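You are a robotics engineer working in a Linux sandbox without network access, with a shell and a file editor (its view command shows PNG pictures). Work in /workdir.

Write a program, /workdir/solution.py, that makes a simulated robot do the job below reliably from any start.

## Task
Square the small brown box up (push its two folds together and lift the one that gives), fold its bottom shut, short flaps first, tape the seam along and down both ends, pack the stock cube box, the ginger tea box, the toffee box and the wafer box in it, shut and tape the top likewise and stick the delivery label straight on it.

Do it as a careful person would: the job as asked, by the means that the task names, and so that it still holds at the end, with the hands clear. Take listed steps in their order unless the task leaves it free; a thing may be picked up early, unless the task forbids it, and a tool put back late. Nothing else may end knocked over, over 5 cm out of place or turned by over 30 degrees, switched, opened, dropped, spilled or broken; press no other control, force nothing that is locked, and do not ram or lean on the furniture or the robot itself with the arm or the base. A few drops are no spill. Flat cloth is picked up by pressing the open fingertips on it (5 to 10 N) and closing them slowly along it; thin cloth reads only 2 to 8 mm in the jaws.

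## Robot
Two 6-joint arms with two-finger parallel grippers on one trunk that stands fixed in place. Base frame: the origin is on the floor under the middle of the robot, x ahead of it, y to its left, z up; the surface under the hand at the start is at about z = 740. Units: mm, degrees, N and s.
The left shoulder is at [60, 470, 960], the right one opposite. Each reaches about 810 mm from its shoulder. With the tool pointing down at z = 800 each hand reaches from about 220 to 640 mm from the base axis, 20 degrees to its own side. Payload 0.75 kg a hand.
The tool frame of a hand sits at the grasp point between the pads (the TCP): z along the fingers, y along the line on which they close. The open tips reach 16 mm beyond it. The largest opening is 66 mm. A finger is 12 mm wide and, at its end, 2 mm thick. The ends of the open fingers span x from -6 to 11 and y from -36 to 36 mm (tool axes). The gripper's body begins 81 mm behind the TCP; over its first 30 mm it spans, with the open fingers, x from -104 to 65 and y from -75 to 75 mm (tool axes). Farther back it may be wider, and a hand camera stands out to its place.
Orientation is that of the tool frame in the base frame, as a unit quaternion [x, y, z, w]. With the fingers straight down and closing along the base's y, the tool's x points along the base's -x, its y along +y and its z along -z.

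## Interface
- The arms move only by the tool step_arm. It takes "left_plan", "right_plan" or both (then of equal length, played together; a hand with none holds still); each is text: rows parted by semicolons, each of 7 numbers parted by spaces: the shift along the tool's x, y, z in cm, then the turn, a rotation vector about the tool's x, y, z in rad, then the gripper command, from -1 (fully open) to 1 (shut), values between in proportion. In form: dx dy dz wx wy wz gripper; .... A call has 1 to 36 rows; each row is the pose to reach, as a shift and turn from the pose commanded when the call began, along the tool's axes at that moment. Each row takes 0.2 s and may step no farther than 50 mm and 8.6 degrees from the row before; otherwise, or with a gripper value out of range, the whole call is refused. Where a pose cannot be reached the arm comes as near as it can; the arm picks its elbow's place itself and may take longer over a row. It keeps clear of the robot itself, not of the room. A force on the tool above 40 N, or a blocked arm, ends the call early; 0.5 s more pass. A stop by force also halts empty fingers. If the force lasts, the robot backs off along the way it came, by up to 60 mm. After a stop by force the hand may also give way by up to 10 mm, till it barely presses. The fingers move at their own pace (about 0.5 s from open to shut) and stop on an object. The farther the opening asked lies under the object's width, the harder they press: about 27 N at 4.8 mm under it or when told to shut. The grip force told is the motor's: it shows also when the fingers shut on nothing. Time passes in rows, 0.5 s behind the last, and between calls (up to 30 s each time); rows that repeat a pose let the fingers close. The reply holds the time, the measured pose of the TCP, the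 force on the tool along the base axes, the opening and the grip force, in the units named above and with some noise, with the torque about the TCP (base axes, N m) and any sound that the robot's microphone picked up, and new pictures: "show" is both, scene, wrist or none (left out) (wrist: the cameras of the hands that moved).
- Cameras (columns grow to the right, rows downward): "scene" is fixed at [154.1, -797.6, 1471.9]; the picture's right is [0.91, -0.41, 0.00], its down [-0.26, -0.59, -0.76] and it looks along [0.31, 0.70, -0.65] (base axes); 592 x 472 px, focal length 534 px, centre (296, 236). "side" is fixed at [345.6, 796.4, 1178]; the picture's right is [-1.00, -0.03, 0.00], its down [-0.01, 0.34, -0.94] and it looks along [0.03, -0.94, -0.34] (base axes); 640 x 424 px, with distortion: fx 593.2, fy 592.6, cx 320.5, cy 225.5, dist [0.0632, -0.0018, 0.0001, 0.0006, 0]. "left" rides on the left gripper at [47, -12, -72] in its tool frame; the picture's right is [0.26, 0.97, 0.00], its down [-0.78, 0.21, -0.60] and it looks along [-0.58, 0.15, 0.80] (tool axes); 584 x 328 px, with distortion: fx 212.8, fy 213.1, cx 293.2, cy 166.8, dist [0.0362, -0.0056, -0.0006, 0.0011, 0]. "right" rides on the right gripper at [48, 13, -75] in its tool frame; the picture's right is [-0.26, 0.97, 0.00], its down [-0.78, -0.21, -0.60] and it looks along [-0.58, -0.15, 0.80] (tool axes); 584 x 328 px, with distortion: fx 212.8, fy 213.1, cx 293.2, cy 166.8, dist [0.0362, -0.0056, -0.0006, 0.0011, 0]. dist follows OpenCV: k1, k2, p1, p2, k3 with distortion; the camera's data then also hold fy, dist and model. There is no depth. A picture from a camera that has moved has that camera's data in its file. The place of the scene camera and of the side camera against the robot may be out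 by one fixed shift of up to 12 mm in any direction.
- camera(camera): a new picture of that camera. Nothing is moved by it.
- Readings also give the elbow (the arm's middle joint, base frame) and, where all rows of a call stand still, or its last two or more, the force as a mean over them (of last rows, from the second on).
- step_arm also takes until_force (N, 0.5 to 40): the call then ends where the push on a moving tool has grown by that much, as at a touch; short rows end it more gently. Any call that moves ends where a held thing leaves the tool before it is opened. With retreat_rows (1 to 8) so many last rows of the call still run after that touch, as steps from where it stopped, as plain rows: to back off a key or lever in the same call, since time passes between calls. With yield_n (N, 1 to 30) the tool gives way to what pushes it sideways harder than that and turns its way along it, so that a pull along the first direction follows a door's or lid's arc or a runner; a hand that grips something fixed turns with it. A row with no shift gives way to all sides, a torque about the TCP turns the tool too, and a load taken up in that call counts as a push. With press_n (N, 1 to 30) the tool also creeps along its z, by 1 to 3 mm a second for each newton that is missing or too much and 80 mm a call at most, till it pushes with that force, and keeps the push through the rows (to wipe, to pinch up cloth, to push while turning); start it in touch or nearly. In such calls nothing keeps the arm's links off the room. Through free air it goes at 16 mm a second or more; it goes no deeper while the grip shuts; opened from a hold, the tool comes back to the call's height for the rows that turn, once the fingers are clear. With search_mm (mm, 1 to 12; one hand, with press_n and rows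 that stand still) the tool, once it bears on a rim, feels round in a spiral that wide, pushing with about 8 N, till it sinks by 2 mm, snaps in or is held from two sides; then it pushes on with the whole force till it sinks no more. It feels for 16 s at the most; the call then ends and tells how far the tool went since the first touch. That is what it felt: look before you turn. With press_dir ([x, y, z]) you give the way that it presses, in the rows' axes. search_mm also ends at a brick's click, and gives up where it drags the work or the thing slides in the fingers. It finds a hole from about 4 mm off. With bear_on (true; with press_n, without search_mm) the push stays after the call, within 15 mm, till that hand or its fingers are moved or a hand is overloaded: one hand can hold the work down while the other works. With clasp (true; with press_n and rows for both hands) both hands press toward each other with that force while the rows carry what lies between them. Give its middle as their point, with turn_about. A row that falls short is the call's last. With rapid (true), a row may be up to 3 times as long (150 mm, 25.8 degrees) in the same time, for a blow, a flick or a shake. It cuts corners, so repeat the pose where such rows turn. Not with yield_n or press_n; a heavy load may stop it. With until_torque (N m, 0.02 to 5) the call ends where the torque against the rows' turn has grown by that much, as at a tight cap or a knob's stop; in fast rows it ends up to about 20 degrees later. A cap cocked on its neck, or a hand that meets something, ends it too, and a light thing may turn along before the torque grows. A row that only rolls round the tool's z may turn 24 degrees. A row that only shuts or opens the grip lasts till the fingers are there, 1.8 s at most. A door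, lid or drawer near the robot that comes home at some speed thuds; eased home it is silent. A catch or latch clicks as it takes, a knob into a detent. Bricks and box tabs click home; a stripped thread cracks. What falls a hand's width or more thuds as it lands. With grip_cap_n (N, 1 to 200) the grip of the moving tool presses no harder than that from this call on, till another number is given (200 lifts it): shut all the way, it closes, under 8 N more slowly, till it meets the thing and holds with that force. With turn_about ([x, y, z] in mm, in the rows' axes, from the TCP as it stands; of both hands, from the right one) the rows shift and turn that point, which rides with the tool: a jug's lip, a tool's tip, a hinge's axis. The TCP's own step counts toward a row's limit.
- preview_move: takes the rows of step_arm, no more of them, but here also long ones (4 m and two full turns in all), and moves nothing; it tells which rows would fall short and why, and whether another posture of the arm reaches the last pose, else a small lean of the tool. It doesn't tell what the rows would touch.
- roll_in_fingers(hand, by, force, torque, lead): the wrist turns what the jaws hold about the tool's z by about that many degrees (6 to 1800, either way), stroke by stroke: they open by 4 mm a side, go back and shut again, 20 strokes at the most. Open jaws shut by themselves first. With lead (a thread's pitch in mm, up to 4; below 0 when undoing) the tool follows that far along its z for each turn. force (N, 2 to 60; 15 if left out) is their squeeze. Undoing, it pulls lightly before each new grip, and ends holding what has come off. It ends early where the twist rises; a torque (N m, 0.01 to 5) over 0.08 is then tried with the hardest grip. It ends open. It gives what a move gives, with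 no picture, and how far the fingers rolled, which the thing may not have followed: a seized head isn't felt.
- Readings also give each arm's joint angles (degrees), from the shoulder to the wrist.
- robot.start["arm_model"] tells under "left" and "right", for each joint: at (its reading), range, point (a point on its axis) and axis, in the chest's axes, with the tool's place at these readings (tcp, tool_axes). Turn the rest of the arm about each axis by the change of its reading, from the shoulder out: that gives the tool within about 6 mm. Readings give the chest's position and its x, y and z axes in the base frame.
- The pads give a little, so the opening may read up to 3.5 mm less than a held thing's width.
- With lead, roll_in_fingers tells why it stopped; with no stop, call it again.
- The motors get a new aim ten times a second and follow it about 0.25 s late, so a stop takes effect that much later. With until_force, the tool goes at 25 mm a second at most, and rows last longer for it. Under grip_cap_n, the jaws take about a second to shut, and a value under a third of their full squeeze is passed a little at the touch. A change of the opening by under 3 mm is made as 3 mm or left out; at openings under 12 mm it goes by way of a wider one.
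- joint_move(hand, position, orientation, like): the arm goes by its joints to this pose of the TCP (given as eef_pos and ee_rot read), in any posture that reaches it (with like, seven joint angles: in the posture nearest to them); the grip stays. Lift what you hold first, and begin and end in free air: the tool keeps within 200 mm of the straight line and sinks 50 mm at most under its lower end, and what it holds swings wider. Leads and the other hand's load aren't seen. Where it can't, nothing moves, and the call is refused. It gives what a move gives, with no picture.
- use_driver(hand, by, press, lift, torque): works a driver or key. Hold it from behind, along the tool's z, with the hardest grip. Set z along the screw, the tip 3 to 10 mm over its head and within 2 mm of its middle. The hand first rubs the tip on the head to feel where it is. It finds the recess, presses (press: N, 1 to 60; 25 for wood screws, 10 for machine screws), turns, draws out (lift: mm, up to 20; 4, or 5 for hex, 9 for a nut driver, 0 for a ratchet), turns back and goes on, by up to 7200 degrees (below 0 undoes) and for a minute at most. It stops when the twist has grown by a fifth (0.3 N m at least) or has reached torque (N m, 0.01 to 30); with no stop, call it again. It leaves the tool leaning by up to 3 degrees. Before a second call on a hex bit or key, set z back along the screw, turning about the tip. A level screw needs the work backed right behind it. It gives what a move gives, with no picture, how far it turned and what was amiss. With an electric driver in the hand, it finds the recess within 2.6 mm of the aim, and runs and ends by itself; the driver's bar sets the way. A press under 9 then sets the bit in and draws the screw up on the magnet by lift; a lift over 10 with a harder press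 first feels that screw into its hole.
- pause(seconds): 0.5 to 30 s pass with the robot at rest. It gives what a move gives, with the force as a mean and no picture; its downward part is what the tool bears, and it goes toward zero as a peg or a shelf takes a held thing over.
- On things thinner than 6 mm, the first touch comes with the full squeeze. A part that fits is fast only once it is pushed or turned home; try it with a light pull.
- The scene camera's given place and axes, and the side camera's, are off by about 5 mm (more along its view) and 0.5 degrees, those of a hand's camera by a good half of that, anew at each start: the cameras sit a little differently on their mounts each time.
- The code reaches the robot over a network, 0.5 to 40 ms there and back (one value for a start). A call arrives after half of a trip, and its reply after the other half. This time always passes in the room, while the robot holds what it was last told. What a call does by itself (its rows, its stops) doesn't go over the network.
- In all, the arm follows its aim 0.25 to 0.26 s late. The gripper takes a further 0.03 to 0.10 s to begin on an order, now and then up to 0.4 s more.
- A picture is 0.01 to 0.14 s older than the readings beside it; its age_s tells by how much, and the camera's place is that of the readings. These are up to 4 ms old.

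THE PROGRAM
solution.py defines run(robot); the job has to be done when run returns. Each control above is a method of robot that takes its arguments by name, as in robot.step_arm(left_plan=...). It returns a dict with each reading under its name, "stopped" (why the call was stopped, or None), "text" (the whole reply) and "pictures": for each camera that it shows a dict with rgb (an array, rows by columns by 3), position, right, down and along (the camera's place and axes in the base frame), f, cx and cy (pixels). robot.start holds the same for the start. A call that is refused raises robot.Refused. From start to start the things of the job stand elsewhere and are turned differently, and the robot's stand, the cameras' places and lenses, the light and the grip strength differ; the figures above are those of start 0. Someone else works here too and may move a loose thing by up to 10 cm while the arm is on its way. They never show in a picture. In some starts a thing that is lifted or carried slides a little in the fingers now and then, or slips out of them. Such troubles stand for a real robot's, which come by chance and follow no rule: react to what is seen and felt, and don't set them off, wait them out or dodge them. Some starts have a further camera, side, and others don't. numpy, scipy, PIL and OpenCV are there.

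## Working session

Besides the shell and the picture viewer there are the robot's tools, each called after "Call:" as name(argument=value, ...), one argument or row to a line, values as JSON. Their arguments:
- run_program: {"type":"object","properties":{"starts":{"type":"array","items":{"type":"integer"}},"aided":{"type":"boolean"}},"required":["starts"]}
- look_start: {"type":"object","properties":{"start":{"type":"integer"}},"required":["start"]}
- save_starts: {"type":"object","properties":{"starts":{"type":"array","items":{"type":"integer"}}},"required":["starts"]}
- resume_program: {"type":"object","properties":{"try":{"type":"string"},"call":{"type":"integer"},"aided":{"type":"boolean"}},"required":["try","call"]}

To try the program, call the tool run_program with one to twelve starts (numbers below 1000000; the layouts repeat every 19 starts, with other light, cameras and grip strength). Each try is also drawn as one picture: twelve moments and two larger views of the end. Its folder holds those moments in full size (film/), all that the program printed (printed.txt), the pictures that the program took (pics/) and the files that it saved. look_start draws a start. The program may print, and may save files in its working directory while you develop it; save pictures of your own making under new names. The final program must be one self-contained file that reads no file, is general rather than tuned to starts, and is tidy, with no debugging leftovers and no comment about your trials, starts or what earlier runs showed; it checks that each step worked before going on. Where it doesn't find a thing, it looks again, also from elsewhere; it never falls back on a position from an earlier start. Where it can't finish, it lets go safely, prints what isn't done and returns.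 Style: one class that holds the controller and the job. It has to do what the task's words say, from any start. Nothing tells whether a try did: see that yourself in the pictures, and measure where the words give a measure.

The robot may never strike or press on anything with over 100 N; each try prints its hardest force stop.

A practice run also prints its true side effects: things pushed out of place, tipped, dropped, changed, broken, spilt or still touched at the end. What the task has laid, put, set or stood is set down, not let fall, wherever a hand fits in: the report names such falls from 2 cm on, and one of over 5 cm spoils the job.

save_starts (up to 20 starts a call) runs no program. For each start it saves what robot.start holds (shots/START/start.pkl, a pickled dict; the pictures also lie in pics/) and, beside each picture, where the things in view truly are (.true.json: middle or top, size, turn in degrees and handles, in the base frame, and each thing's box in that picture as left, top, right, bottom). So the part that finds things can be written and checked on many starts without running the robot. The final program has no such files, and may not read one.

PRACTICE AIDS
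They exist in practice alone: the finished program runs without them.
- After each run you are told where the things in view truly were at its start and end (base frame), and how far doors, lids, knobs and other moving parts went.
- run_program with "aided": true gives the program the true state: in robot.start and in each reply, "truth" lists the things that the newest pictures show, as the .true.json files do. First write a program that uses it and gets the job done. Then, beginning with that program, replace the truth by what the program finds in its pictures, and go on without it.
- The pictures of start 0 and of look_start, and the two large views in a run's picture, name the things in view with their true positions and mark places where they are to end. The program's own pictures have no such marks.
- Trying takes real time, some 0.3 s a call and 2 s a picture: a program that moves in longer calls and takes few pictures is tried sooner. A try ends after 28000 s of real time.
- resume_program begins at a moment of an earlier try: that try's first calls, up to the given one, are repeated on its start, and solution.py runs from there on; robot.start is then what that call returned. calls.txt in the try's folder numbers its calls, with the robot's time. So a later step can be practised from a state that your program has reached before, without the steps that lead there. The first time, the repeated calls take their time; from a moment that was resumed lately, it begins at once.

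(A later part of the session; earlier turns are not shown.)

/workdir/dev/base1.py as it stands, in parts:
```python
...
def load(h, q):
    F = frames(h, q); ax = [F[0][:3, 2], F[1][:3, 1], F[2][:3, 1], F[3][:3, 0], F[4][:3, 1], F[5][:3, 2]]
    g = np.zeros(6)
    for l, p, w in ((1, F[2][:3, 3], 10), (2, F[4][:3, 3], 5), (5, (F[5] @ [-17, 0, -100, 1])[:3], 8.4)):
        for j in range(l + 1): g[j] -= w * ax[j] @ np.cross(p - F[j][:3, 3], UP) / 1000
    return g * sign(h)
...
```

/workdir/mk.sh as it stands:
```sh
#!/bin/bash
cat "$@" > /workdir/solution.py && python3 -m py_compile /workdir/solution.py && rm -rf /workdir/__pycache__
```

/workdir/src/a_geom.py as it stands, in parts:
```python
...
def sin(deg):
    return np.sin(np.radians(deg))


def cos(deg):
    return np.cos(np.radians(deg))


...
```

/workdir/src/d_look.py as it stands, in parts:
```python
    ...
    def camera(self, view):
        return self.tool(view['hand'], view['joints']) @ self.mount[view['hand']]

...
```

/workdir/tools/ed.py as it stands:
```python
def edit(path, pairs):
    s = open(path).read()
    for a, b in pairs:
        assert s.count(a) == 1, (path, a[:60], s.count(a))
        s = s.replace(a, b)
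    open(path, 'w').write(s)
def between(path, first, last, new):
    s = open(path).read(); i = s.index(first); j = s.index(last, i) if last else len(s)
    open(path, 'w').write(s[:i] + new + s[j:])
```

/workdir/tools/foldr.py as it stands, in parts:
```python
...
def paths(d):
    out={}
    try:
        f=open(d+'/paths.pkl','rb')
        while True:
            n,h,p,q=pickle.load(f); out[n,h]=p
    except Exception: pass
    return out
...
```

View /workdir/runs/092_start210/film.png

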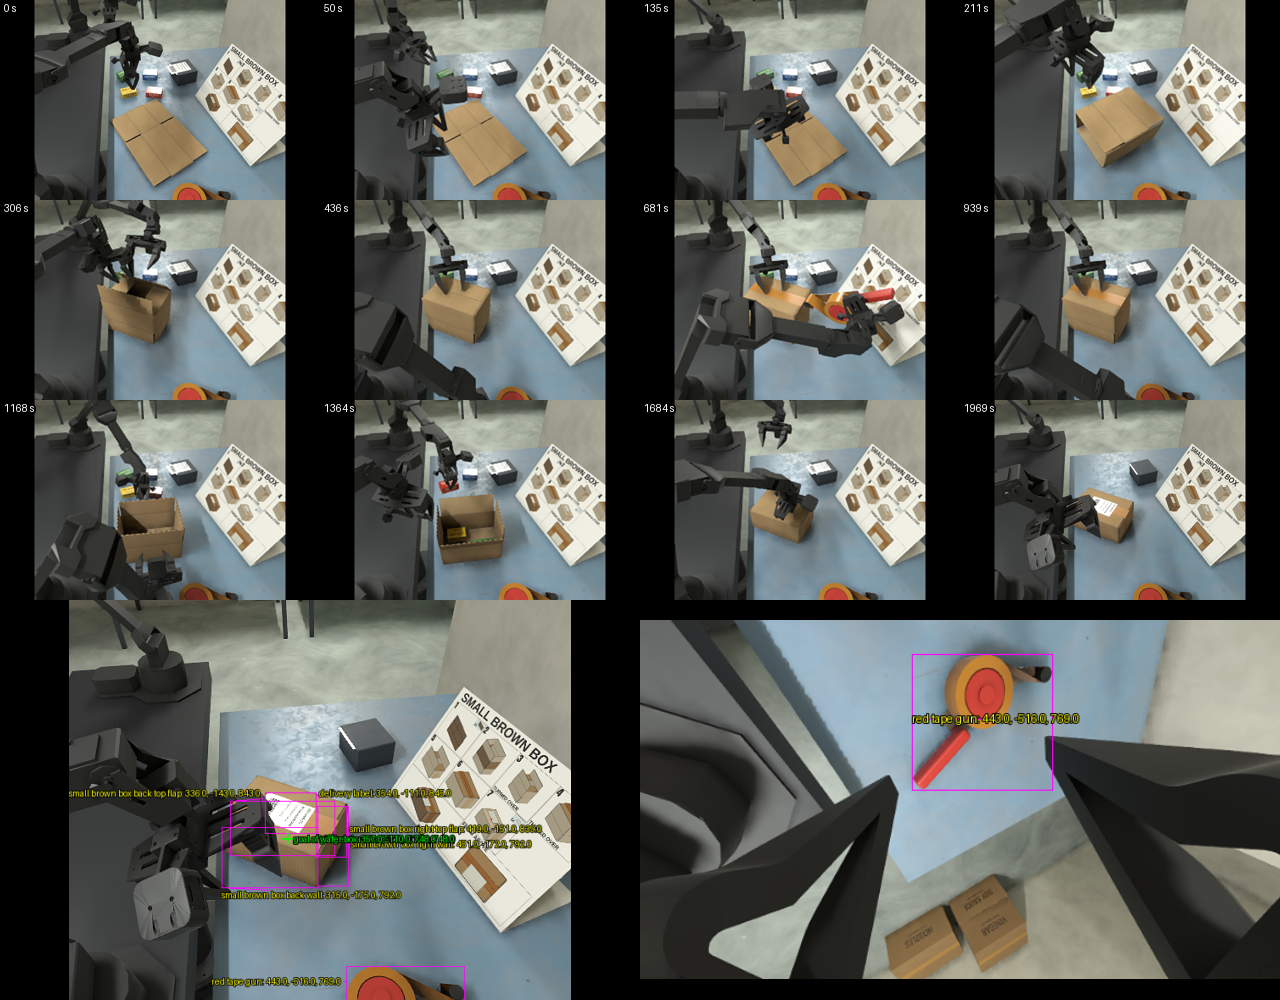

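```bash
cd /workdir && ls runs/092_start210/pics | head -12; cat runs/092_start210/pics/$(ls runs/092_start210/pics | grep json | sed -n 20p); echo; grep -n joint_move runs/092_start213/calls.txt runs/092_start210/calls.txt; sed -n 1,45p runs/092_start213/calls.txt | tr '\n' ';'; sed -n 1,80p dev/dev.py; cat exp/j2.py mk2.sh
```

```text
000_left.json
000_left.png
000_right.json
000_right.png
000_scene.json
000_scene.png
000_side.json
000_side.png
005_left.json
005_left.png
006_right.json
006_right.png
{"position": [417.1, -48.0, 933.8], "right": [0.9692, -0.1625, 0.1851], "down": [-0.2419, -0.4867, 0.8395], "along": [-0.0462, -0.8584, -0.511], "f": 212.8, "cx": 293.2, "cy": 166.8, "fy": 213.1, "dist": [0.0362, -0.0056, -0.0006, 0.0011, 0], "model": "radial", "age_s": 0.049}
runs/092_start213/calls.txt:25:25 59.3 s joint_move
runs/092_start213/calls.txt:26:26 60.0 s joint_move
runs/092_start210/calls.txt:275:275 834.9 s joint_move
runs/092_start210/calls.txt:276:276 835.6 s joint_move
1 2.4 s step_arm;2 4.3 s step_arm;3 5.2 s step_arm;4 5.3 s camera;5 5.4 s camera;6 7.1 s step_arm;7 7.1 s camera;8 7.3 s camera;9 9.9 s step_arm;10 17.8 s step_arm;11 17.8 s camera;12 20.5 s step_arm;13 20.5 s camera;14 27.4 s step_arm;15 27.4 s camera;16 35.3 s step_arm;17 38.4 s step_arm;18 38.4 s camera;19 46.3 s step_arm;20 49.2 s step_arm;21 49.2 s camera;22 53.9 s step_arm;23 53.9 s camera;24 58.5 s step_arm;25 59.3 s joint_move;26 60.0 s joint_move;27 65.2 s step_arm;28 66.2 s step_arm;29 68.3 s step_arm;30 74.1 s step_arm;31 75.1 s step_arm;32 75.1 s camera;33 75.2 s camera;34 77.1 s step_arm;35 77.1 s camera;36 77.2 s camera;37 79.5 s step_arm;38 83.7 s step_arm;39 83.7 s camera;40 89.2 s step_arm;41 89.2 s camera;42 97.1 s step_arm;43 101.4 s step_arm;44 101.4 s camera;45 105.9 s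 step_arm;
import pickle, copy, os, sys, time, json, glob, traceback
np.set_printoptions(precision=1, suppress=True, linewidth=200)
BOX = 'small brown box'; GUN = 'red tape gun'
def fmt(v): return '[' + ' '.join('%.0f' % a for a in np.ravel(v)) + ']'
def pad(b):
    b.__dict__.setdefault('laid', None); b.__dict__.setdefault('dazzled', set())
    if 'tape gun' in b.known: b.known['tape gun'] = np.r_[b.known['tape gun'], 0][:4]
    if b.gun_home is not None: b.gun_home = np.r_[b.gun_home, 0][:4]
class Dev(Packer):
    """logging, truth and resume; every step stores the state so that resume=(try, k) goes on from step k"""
    def __init__(self, robot, resume=None, last=99, once=False):
        self.n = 0; self.truth = {}; self.k = 0
        Packer.__init__(self, robot) if not resume else None
        if resume:
            self.adrift = set(); self.seat = np.zeros(5); self.setbacks = 0
            self.__dict__.update(pickle.load(open('/workdir/runs/%s/m%s.pkl' % resume, 'rb'))); self.robot = robot
            pad(self)
            if isinstance(self.dropped, set): self.dropped = dict.fromkeys(self.dropped, 'right')
        else:
            for t in robot.start.get('truth') or []: self.truth[t['name']] = dict(t, n=0)
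        self.troubled = resume and str(resume[1]).startswith('T')
        self.first, self.last, self.once = self.k, last, once
    def log(self, *a):
        open('log.txt', 'a').write(' '.join(' '.join(map(str, a)).split()) + '\n')
    def steps(self):
        return Packer.steps(self)[self.first:self.last + 1]
    def attempt(self, what, step):
        names = [w for w, _ in Packer.steps(self)]
        if what in names:
            self.k = names.index(what)
            if not os.path.exists('m%d.pkl' % self.k): self.mark(self.k)
        def logged():
            try: step()
            except Exception as e:
                self.log('TROUBLE', self.n, what, repr(e)[:200], ['%s:%d' % (f.name, f.lineno) for f in traceback.extract_tb(sys.exc_info()[2])][1:]); raise
        ok = Packer.attempt(self, what, logged)
        if not ok:
            self.snap('scene'); self.mark('T%d' % self.n)
            if self.once: raise StopIteration
        return ok
    def work(self):
        if self.troubled: self.attempt('let go', self.let_go); self.attempt('find', self.find_fallen) or self.attempt('find', self.find_fallen)
        try: Packer.work(self); self.k += 1; self.mark(self.k)
        except StopIteration: pass
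    def where(self):
        f, out = sys._getframe(2), []
        while f and f.f_code.co_name != 'logged':
            if f.f_code.co_name not in ('play', 'call', 'both', '<listcomp>', '_run_module_as_main', '_run_code', '<module>') and f.f_lineno < Dev.__init__.__code__.co_firstlineno: out.append((f.f_code.co_name, f.f_lineno))
            f = f.f_back
        return '/'.join(n for n, _ in out[::-1]) + (':%d' % out[min(1, len(out) - 1)][1] if out else '')
    def call(self, control, **a):
        self.n += 1
        r = Packer.call(self, control, **a); moved = []
        for t in r.get('truth') or []:
            old = self.truth.get(t['name'], {}); ref = old.get('ref')
            if 'yaw' in t and (t['name'] == BOX or not t['name'].startswith(BOX)):
                now = np.r_[t['centre'], t['yaw'], t['tilt']]
                if ref is not None and np.abs(now - ref).max() > 1.5: moved.append(t['name']); ref = now
                if ref is None: ref = now
            self.truth[t['name']] = dict(t, n=self.n, ref=ref)
        if control == 'step_arm': self.tell(self.where(), [h[0] for h in SIDE if h + '_plan' in a], moved)
        elif control != 'camera': self.tell(self.where(), a.get('hand', 'r')[0], moved)
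        else:
            if moved: self.tell('camera', '', moved)
            self.shot = r['pictures'][a['camera']]
            pickle.dump(dict(p=self.shot, cam=a['camera'], q={h: self.joints(h) for h in SIDE}, truth=r.get('truth'), offset=self.offset, base=self.base, mount=self.mount, cast=self.cast, known=self.known, stance=self.stance, where=self.where(), width={h: self.reading[h + '_width'] for h in SIDE}), open('%03d.pk' % self.n, 'wb'))
        for line in r['text'].split('\n'):
            k = line.split(':')[0]
            if not (k.startswith(('left_', 'right_', 'chest', 'clock', 'taken', 'stops so far')) or 'allow a turn' in k): self.log('  >', self.n, line[:250])
        return r
    def rows(self, hand, path):
        pickle.dump((self.n + 1, hand, np.array(path), self.joints(hand)), open('paths.pkl', 'ab'))
        return Packer.rows(self, hand, path)
    def mark(self, name):
        d = {k: v for k, v in self.__dict__.items() if k not in ('robot', 'shot')}
        d['reading'] = {k: v for k, v in self.reading.items() if k != 'pictures'}
        pickle.dump(d, open('m%s.pkl' % name, 'wb')); self.log('MARK', name, 'call', self.n, 't=%.0f' % self.reading['clock'])
    def snap(self, cam):
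        self.call('camera', camera=cam)
def run(robot):
    Dev(robot).work()
#!/bin/bash
cd /workdir; ./mk.sh src/[a-y]_*.py dev/dev.py "$@"
```

```bash
cd /workdir && cat > tools/tapesheet.py <<'EOF'
"""contact sheet: the tape checks (bottom, top) and the last look at the label, from the pictures that a try took"""
import sys, glob, json, numpy as np, cv2
def row(d):
    shots = [(p, json.load(open(p[:-3] + 'json'))) for p in sorted(glob.glob(d + '/pics/*_right.png'))]
    out = []
    # a tape check has its target 22 degrees below the axis, 180..280 mm off; seam checks aim at the top's height
    def target(c, z):
        v = np.cos(np.radians(22)) * np.array(c['along']) + np.sin(np.radians(22)) * np.array(c['down'])
        s = (z - c['position'][2]) / v[2]
        return np.array(c['position']) + s * v, s
    for top in (920, 846):
        found = None
        for k in range(len(shots) - 2):
            for n in (1, 2, 3):
                for m in (1, 2, 3):
                    if k + n + m >= len(shots): continue
                    (a, sa), (b, sb), (c, sc) = target(shots[k][1], top - 21.5), target(shots[k + n][1], top), target(shots[k + n + m][1], top - 21.5)
                    if all(140 < s < 330 for s in (sa, sb, sc)) and 150 < a[0] - c[0] < 260 and np.linalg.norm((a + c) / 2 - b) < 60 and np.linalg.norm(b[:2] - [355, -120]) < 80:
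                        if found is None or k > found[0]: found = (k, k + n, k + n + m)
        out += [cv2.imread(shots[k][0])[110:, 130:460] for k in found] if found else [np.zeros((218, 330, 3), np.uint8)] * 3
    out.append(cv2.imread(shots[-1][0])[:218, 130:460])
    im = np.hstack([cv2.resize(o, (260, 172), interpolation=cv2.INTER_AREA) for o in out])
    cv2.putText(im, d.split('start')[1], (2, 16), 0, .6, (0, 255, 255), 2)
    return im
dirs = sorted(glob.glob('runs/%s_start*' % sys.argv[1]))
for i in range(0, len(dirs), 6):
    cv2.imwrite('view/tape_%s_%d.png' % (sys.argv[1], i // 6), np.vstack([row(d) for d in dirs[i:i + 6]]))
EOF
python3 tools/tapesheet.py 092; ls view/tape_092*
```

```text
view/tape_092_0.png
view/tape_092_1.png
```

View /workdir/view/tape_092_0.png

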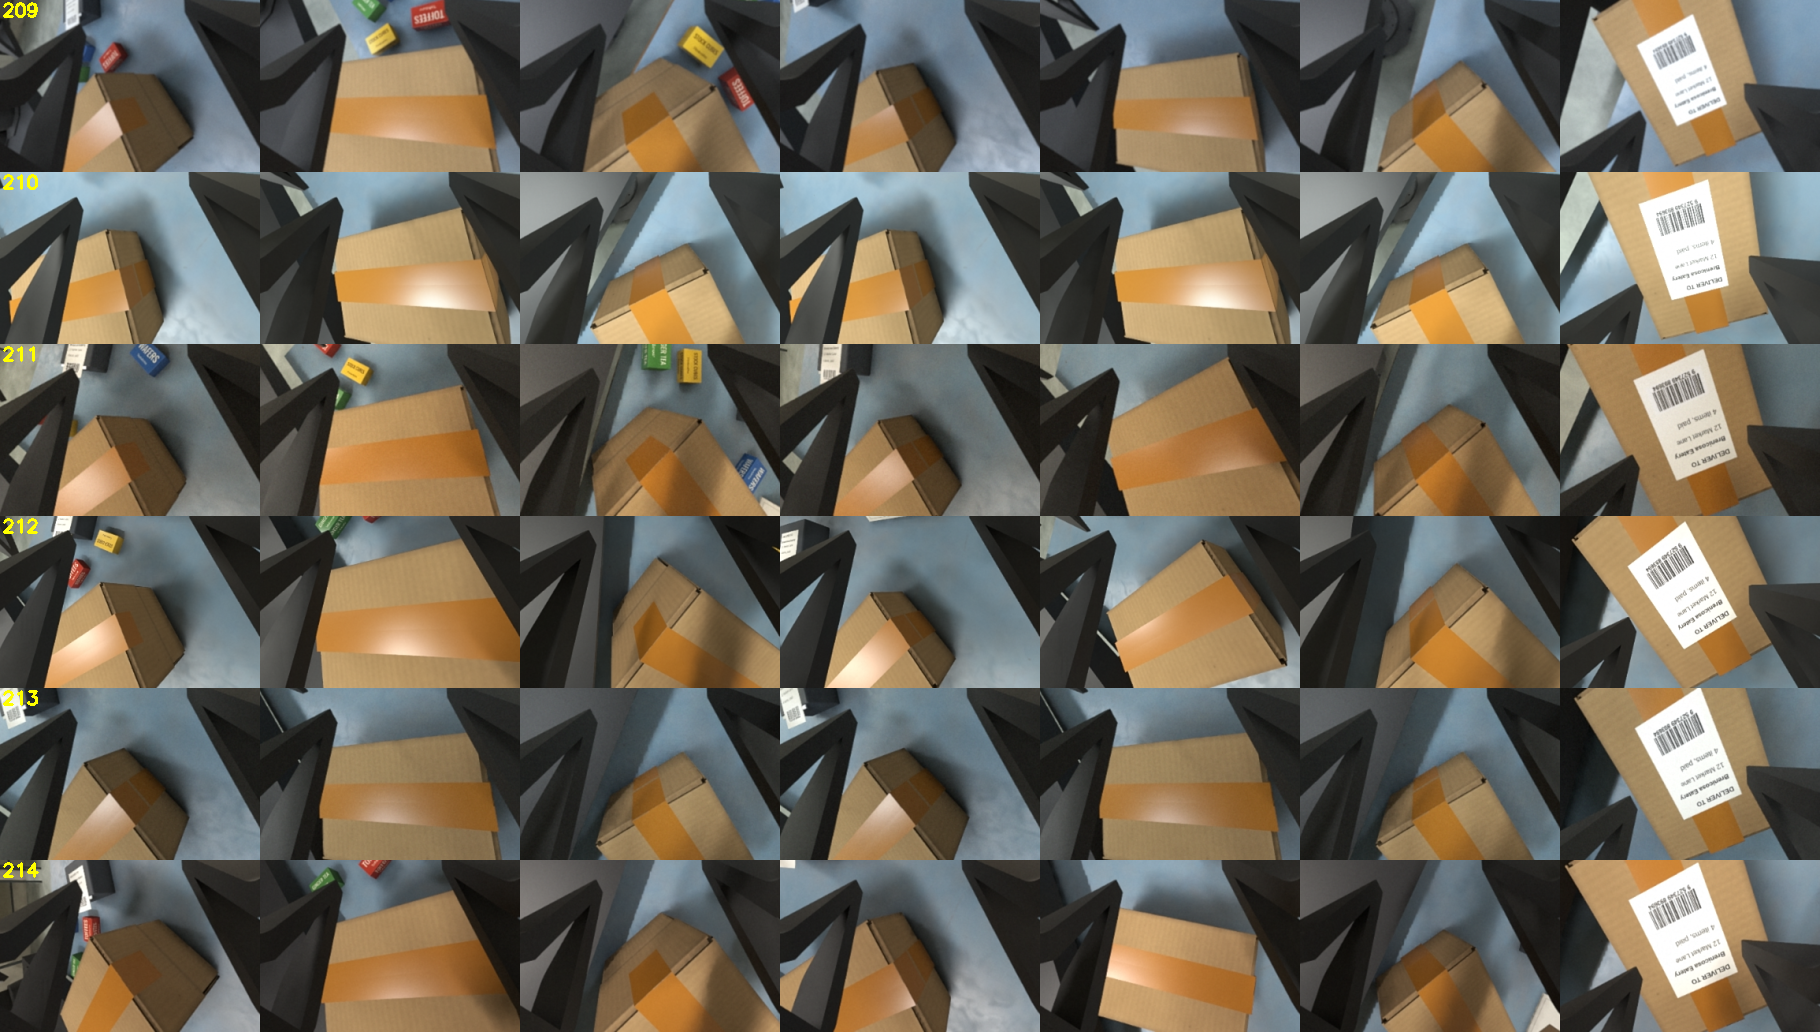

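View /workdir/view/tape_092_1.png

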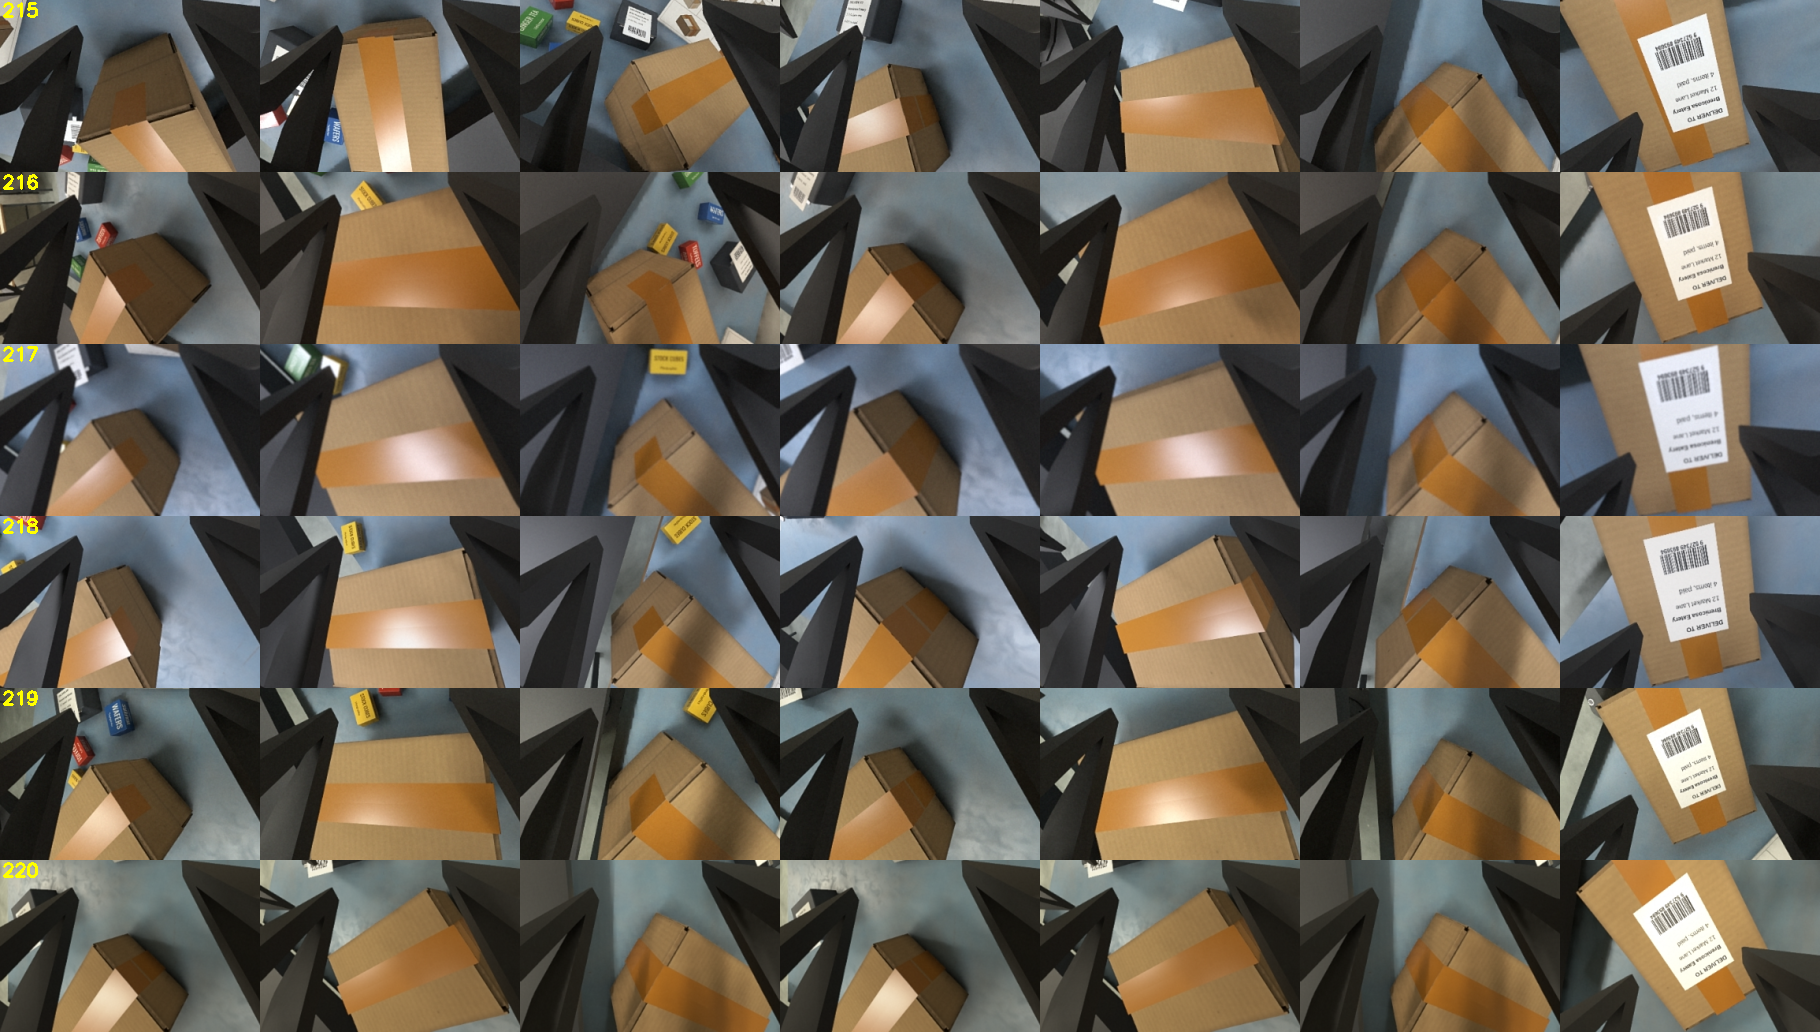

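```bash
cd /workdir && python3 - <<'EOF'
import sys; sys.path.insert(0, 'tools')
from ed import *
edit('tools/tapesheet.py', [("    for top in (920, 846):\n        found = None\n        for k in range(len(shots) - 2):", "    end = len(shots) - 2\n    for top in (846, 920):\n        found = None\n        for k in range(end):"),
("        out += [cv2.imread(shots[k][0])[110:, 130:460] for k in found] if found else [np.zeros((218, 330, 3), np.uint8)] * 3", "        out = ([cv2.imread(shots[k][0])[110:, 130:460] for k in found] if found else [np.zeros((218, 330, 3), np.uint8)] * 3) + out\n        end = found[0] - 25 if found else end"),
("dirs = sorted(glob.glob('runs/%s_start*' % sys.argv[1]))", "dirs = [d for d in sorted(glob.glob('runs/%s_start*' % sys.argv[1])) if len(sys.argv) < 3 or d.split('start')[1] in sys.argv[2:]]")])
EOF
python3 tools/tapesheet.py 092 210 213 220; cp solution.py bak/final092.py
cat > solution.py <<'EOF'
def run(robot):
    print(robot.start['text'][:1100])
    robot.camera(camera='scene')
    try: robot.camera(camera='side')
    except Exception: pass
EOF
```

```text
(no output)
```

View /workdir/view/tape_092_0.png

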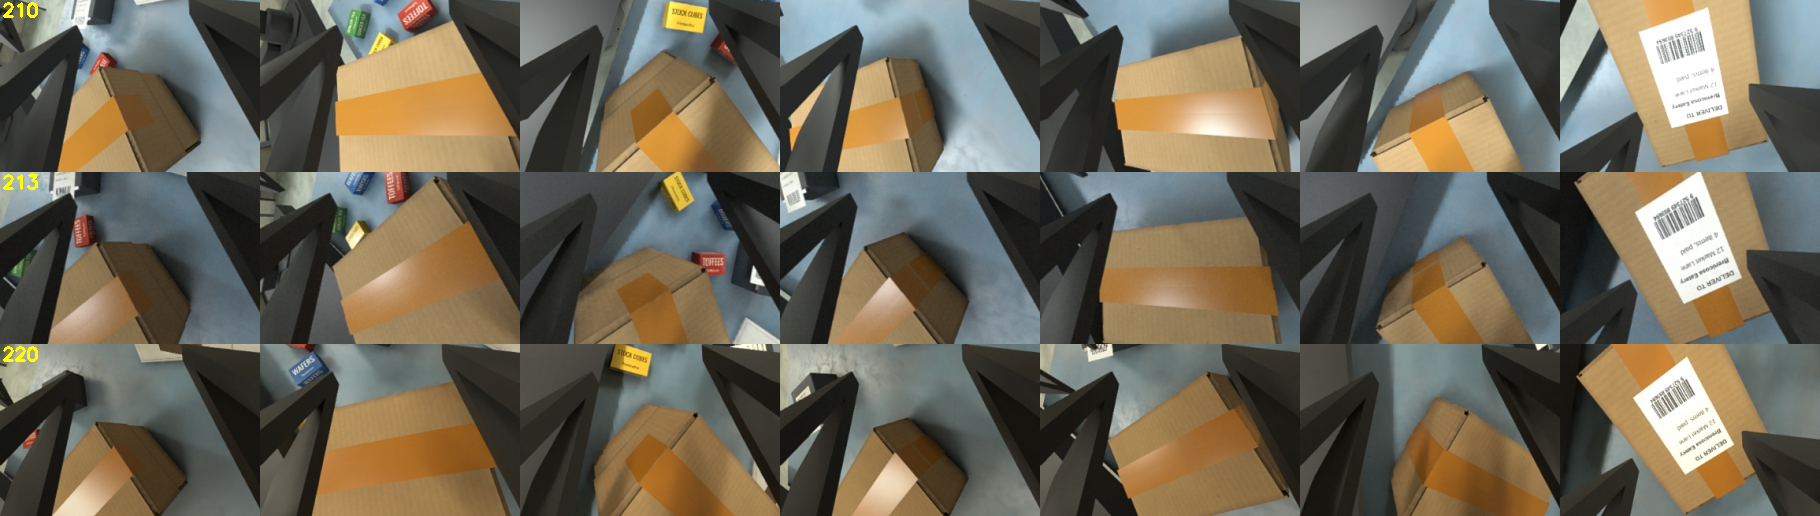

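Call:
resume_program(
  try="092_start213",
  call=24,
  aided=true,
)

```text
start 213: the program ran to its end; ended at 59 s after 2 calls; force stops 0; side effects: none; picture: runs/093_start213/film.png
truly, at the start (base frame, mm): small brown box middle [401.0, -155.0, 742.0], turned -88.0 degrees; stock cube box middle [257.0, 144.0, 755.0], turned -22.0 degrees; small brown box inside top [356.0, -157.0, 818.0], turned -88.0 degrees; ginger tea box middle [259.0, 260.0, 760.0], turned 14.0 degrees; toffee box middle [431.0, 61.0, 756.0], turned 32.0 degrees; wafer box middle [412.0, 203.0, 759.0], turned -18.0 degrees; delivery label middle [546.0, 126.0, 815.0], turned -71.0 degrees; small brown box left wall middle [399.0, -120.0, 748.0], turned to 2.0 degrees (shut 90.0, open 0.0); small brown box left bottom flap middle [314.0, -124.0, 748.0], turned to 0.0 degrees (shut 90.0, open 0.0); small brown box front bottom flap middle [312.0, -159.0, 742.0], turned to 0.0 degrees (shut 90.0, open 0.0); small brown box back wall middle [407.0, -305.0, 751.0], turned to 178.0 degrees (shut 90.0, open 0.0); small brown box back bottom flap middle [318.0, -309.0, 751.0], turned to 0.0 degrees (shut 90.0, open 0.0); small brown box left top flap middle [484.0, -117.0, 748.0], turned to 0.0 degrees (shut 90.0, open 0.0); small brown box front top flap middle [490.0, -152.0, 742.0], turned to 0.0 degrees (shut 90.0, open 0.0); small brown box right wall middle [408.0, -341.0, 744.0], turned to 2.0 degrees (shut 90.0, open 0.0); small brown box back top flap middle [496.0, -302.0, 751.0], turned to 0.0 degrees (shut 90.0, open 0.0)
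truly, at the end (base frame, mm): small brown box middle [401.0, -155.0, 742.0], turned -88.0 degrees; stock cube box middle [257.0, 144.0, 755.0], turned -22.0 degrees; small brown box inside top [356.0, -157.0, 818.0], turned -88.0 degrees; ginger tea box middle [259.0, 260.0, 760.0], turned 14.0 degrees; toffee box middle [431.0, 61.0, 756.0], turned 32.0 degrees; wafer box middle [412.0, 203.0, 759.0], turned -18.0 degrees; delivery label middle [546.0, 126.0, 815.0], turned -71.0 degrees; label feeder middle [570.0, 135.0, 777.0], turned -71.0 degrees; small brown box left top flap middle [484.0, -117.0, 748.0], turned to 0.0 degrees (shut 90.0, open 0.0); small brown box left wall middle [399.0, -120.0, 748.0], turned to 2.0 degrees (shut 90.0, open 0.0); small brown box front top flap middle [490.0, -152.0, 742.0], turned to 0.0 degrees (shut 90.0, open 0.0); red tape gun middle [416.0, -492.0, 769.0], turned 0.0 degrees; leaflet middle [716.0, -208.0, 873.0], turned -96.0 degrees; small brown box right bottom flap middle [323.0, -344.0, 744.0], turned to -0.0 degrees (shut 90.0, open 0.0); small brown box left bottom flap middle [314.0, -124.0, 748.0], turned to 0.0 degrees (shut 90.0, open 0.0); small brown box back bottom flap middle [318.0, -309.0, 751.0], turned to 0.0 degrees (shut 90.0, open 0.0)
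truly, parts that move: small brown box left wall turns from 90 (shut) to 0 (open) degrees: 2 at the start, 2 to 2 on the way, 2 at the end; small brown box left bottom flap turns from 90 (shut) to 0 (open) degrees: 0 at the start, 0 to 0 on the way, 0 at the end; small brown box front bottom flap turns from 90 (shut) to 0 (open) degrees: 0 at the start, 0 to 0 on the way, 0 at the end; small brown box back wall turns from 90 (shut) to 0 (open) degrees: 178 at the start, 178 to 178 on the way, 178 at the end; small brown box back bottom flap turns from 90 (shut) to 0 (open) degrees: 0 at the start, 0 to 0 on the way, 0 at the end; small brown box left top flap turns from 90 (shut) to 0 (open) degrees: 0 at the start, 0 to 0 on the way, 0 at the end; small brown box front top flap turns from 90 (shut) to 0 (open) degrees: 0 at the start, 0 to 0 on the way, 0 at the end; small brown box right wall turns from 90 (shut) to 0 (open) degrees: 2 at the start, 2 to 2 on the way, 2 at the end
clock: 58.5
left_eef_pos: [527.5, 16.0, 1011.0]
left_ee_rot: [-0.562, 0.632, -0.528, 0.075]
left_contact_force: [2.3, -2.0, -0.3]
left_wrist_torque: [-0.02, -0.14, -0.05]
left_width: 66.0
left_grasp_force: 0.1
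left_joint angles: [45.6, 27.2, 0.0, 82.7, -39.7, 7.4, 165.2]
left_elbow: [193.1, 334.0, 1200.2]
right_eef_pos: [298.0, -456.6, 1083.3]
right_ee_rot: [0.005, 0.976, -0.013, 0.216]
right_contact_force: [-0.7, 0.8, -0.1]
right_wrist_torque: [-0.05, -0.05, 0.0]
right_width: 66.0
right_grasp_force: 0.0
right_joint angles: [6.8, -39.1, 0.0, 122.6, -4.6, 72.0, 7.9]
right_elbow: [-81.9, -487.1, 1230.1]
left joints allow a turn about the tool's z of: [340.0, -10.0]
chest position: [-0.0, -0.2, 960.0]
chest axes: [[1.0, 0.0, 0.0], [0.0, 1.0, 0.0], [0.0, 0.0, 1.0]]
stops so far: 1
stopped in row 20 (left hand): the arm was blocked; the commanded pose is now the measured one
```

Call:
resume_program(
  try="092_start210",
  call=274,
  aided=true,
)

```text
start 210: the program ran to its end; ended at 834 s after 2 calls; force stops 0; side effects: order gun is still touched; picture: runs/094_start210/film.png
truly, at the start (base frame, mm): small brown box middle [368.0, -128.0, 742.0], turned -64.0 degrees; stock cube box middle [301.0, 81.0, 755.0], turned 11.0 degrees; small brown box inside top [327.0, -147.0, 818.0], turned -64.0 degrees; ginger tea box middle [289.0, 215.0, 760.0], turned 27.0 degrees; toffee box middle [429.0, 60.0, 756.0], turned 164.0 degrees; wafer box middle [425.0, 203.0, 759.0], turned 168.0 degrees; delivery label middle [573.0, 167.0, 815.0], turned -78.0 degrees; small brown box left wall middle [352.0, -96.0, 748.0], turned to 2.0 degrees (shut 90.0, open 0.0); small brown box left bottom flap middle [276.0, -133.0, 748.0], turned to 0.0 degrees (shut 90.0, open 0.0); small brown box front bottom flap middle [288.0, -166.0, 742.0], turned to 0.0 degrees (shut 90.0, open 0.0); small brown box left top flap middle [429.0, -60.0, 748.0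], turned to 0.0 degrees (shut 90.0, open 0.0); small brown box front top flap middle [448.0, -90.0, 742.0], turned to 0.0 degrees (shut 90.0, open 0.0); small brown box back wall middle [432.0, -263.0, 751.0], turned to 178.0 degrees (shut 90.0, open 0.0); small brown box back bottom flap middle [352.0, -302.0, 751.0], turned to 0.0 degrees (shut 90.0, open 0.0); small brown box back top flap middle [513.0, -225.0, 751.0], turned to 0.0 degrees (shut 90.0, open 0.0); small brown box right wall middle [448.0, -295.0, 744.0], turned to 2.0 degrees (shut 90.0, open 0.0)
truly, at the end (base frame, mm): small brown box middle [382.0, -48.0, 866.0], turned 147.0 degrees; stock cube box middle [301.0, 81.0, 755.0], turned 11.0 degrees; small brown box inside top [340.0, -113.0, 911.0], turned 147.0 degrees; ginger tea box middle [289.0, 215.0, 760.0], turned 27.0 degrees; toffee box middle [429.0, 61.0, 756.0], turned 164.0 degrees; wafer box middle [425.0, 203.0, 759.0], turned 168.0 degrees; delivery label middle [573.0, 167.0, 815.0], turned -78.0 degrees; red tape gun middle [289.0, -129.0, 1117.0], turned 149.0 degrees; small brown box front bottom flap middle [361.0, -80.0, 917.0], turned to 90.3 degrees (shut 90.0, open 0.0); small brown box left bottom flap middle [402.0, -152.0, 913.0], turned to 90.0 degrees (shut 90.0, open 0.0); small brown box back bottom flap middle [319.0, -145.0, 917.0], turned to 90.3 degrees (shut 90.0, open 0.0); small brown box left wall middle [434.0, -173.0, 866.0], turned to 89.9 degrees (shut 90.0, open 0.0); small brown box front top flap middle [381.0, -48.0, 778.0], turned to 0.4 degrees (shut 90.0, open 0.0); small brown box back wall middle [298.0, -177.0, 866.0], turned to 90.1 degrees (shut 90.0, open 0.0); small brown box left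 top flap middle [434.0, -173.0, 782.0], turned to -0.0 degrees (shut 90.0, open 0.0); small brown box right top flap middle [246.0, -52.0, 782.0], turned to 0.0 degrees (shut 90.0, open 0.0)
truly, parts that move: small brown box left wall turns from 90 (shut) to 0 (open) degrees: 2 at the start, 2 to 92.2 on the way, 89.9 at the end; small brown box left bottom flap turns from 90 (shut) to 0 (open) degrees: 0 at the start, 0 to 124.1 on the way, 90 at the end; small brown box front bottom flap turns from 90 (shut) to 0 (open) degrees: 0 at the start, -0.9 to 90.3 on the way, 90.3 at the end; small brown box left top flap turns from 90 (shut) to 0 (open) degrees: 0 at the start, 0 to 0 on the way, -0 at the end; small brown box front top flap turns from 90 (shut) to 0 (open) degrees: 0 at the start, -0.7 to 1.8 on the way, 0.4 at the end; small brown box back wall turns from 90 (shut) to 0 (open) degrees: 178 at the start, 87.8 to 178 on the way, 90.1 at the end; small brown box back bottom flap turns from 90 (shut) to 0 (open) degrees: 0 at the start, -9.9 to 90.3 on the way, 90.3 at the end; small brown box back top flap turns from 90 (shut) to 0 (open) degrees: 0 at the start, -2.6 to 3.7 on the way, 1.1 at the end
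clock: 834.1
left_eef_pos: [424.0, -37.6, 999.8]
left_ee_rot: [0.736, 0.465, -0.405, 0.281]
left_contact_force: [-7.0, 3.2, -2.0]
left_wrist_torque: [-0.09, -0.04, 0.12]
left_width: 65.7
left_grasp_force: 0.1
left_joint angles: [39.1, 45.7, 0.0, 48.9, 59.1, 73.9, -88.2]
left_elbow: [259.0, 308.0, 1127.1]
right_eef_pos: [284.3, -130.0, 1170.3]
right_ee_rot: [-0.386, 0.708, 0.295, 0.513]
right_contact_force: [0.8, -0.6, -0.8]
right_wrist_torque: [-0.07, 0.13, 0.01]
right_width: 21.7
right_grasp_force: 33.0
right_joint angles: [54.9, -26.8, 0.0, 121.6, -164.6, -13.1, 165.2]
right_elbow: [13.0, -537.1, 1255.0]
right joints allow a turn about the tool's z of: [10.0, -340.0]
chest position: [-0.3, -0.0, 960.2]
chest axes: [[1.0, 0.0, -0.0001], [0.0, 1.0, 0.0], [0.0001, 0.0, 1.0]]
stops so far: 1
stopped in row 9 (right hand): the arm was blocked; the commanded pose is now the measured one
```

```bash
cd /workdir && cp bak/final092.py solution.py && python3 - <<'EOF'
import pickle, glob, numpy as np
np.set_printoptions(precision=1, suppress=True, linewidth=200)
rd, cross = [], []
for f in sorted(glob.glob('runs/0[89]*/paths.pkl')):
    fh = open(f, 'rb'); recs = []
    try:
        while 1: recs.append(pickle.load(fh))
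    except EOFError: pass
    log = open(f.replace('paths.pkl', 'log.txt')).read()
    for n, h, p, q in recs:
        rd.append(np.degrees(q))
        p = np.degrees(p)
        k = np.abs(p[:, 5]).argmax()
        if abs(p[k, 5]) > 164:
            cross.append((f[5:-10], n, h[0], p[k], [l[:70] for l in log.split('\n') if l.startswith('> %d ' % n) and 'heard' not in l]))
rd = np.array(rd); print(len(rd), rd.min(0), rd.max(0), (np.abs(rd[:, 5]) > 165.5).sum())
print(len(cross))
for c in cross[-25:]: print(*c)
EOF
grep -l "was blocked" runs/*/log.txt | tail -20
```

```text
21180 [ -97.1  -74.5   28.9 -165.7 -102.1 -174.2] [122.4  66.7 166.8 162.  121.9 175.7] 278
544
091_start131 251 r [ -10.     1.   110.5   86.8   50.  -175. ] []
091_start131 297 r [  71.    47.5   49.7    1.6   67.3 -168. ] []
091_start131 299 r [  70.9   47.5   49.8    1.6   67.3 -167.8] []
091_start131 300 r [  70.8   48.6   50.3    1.4   65.8 -167.4] []
091_start131 301 r [  70.6   54.1   50.1    1.3   60.4 -167.2] []
091_start131 303 r [  70.4   60.8   44.9    1.4   59.  -167.4] []
091_start131 304 r [  70.4   60.8   44.9    1.4   59.  -167.4] []
091_start131 305 r [  70.4   58.7   44.2    1.4   61.8 -167.5] []
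091_start131 306 r [  70.2   46.7   50.7    1.6   67.1 -167.1] []
091_start131 390 r [ -17.5   13.   112.7   71.8   63.  -175. ] []
091_start132 197 r [  -9.5   38.   126.7   78.6   83.9 -164.5] []
091_start132 198 r [  -9.5   42.   125.3   78.9   83.4 -167.1] []
091_start132 199 r [ -10.6   42.1  125.1   77.8   83.7 -167. ] []
091_start132 333 r [  29.1  -14.    90.6   -0.    77.7 -173.3] []
091_start132 337 r [  32.1   26.3  112.6   23.2   26.7 -164.4] []
091_start132 338 r [  32.1   26.3  112.6   23.2   26.7 -164.4] []
091_start132 344 r [ -11.9   14.2   93.7   68.5   26.8 -169.9] []
091_start132 437 r [-42.2  -9.1 139.2  91.3  91.4 175. ] []
091_start132 438 r [-42.4  -8.  138.2  90.4  91.8 174.1] []
091_start96 23 l [  57.4   -0.1  118.4 -160.2  -27.9  164.7] []
091_start96 32 r [  36.6   39.2   39.3   -8.8  107.8 -164.8] []
091_start96 34 r [  36.3   38.5   39.3   -9.9  107.7 -164.1] []
091_start96 262 r [ -10.2   38.3  124.7   82.8   85.1 -167.5] []
091_start96 263 r [ -10.2   42.3  123.4   83.1   84.6 -170. ] []
091_start96 264 r [ -11.3   42.3  123.2   82.    84.9 -169.9] []
runs/060_start30/log.txt
runs/060_start7/log.txt
runs/063_start17/log.txt
runs/063_start35/log.txt
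runs/069_start25/log.txt
runs/069_start7/log.txt
runs/079_start49/log.txt
runs/085_start113/log.txt
runs/085_start96/log.txt
```

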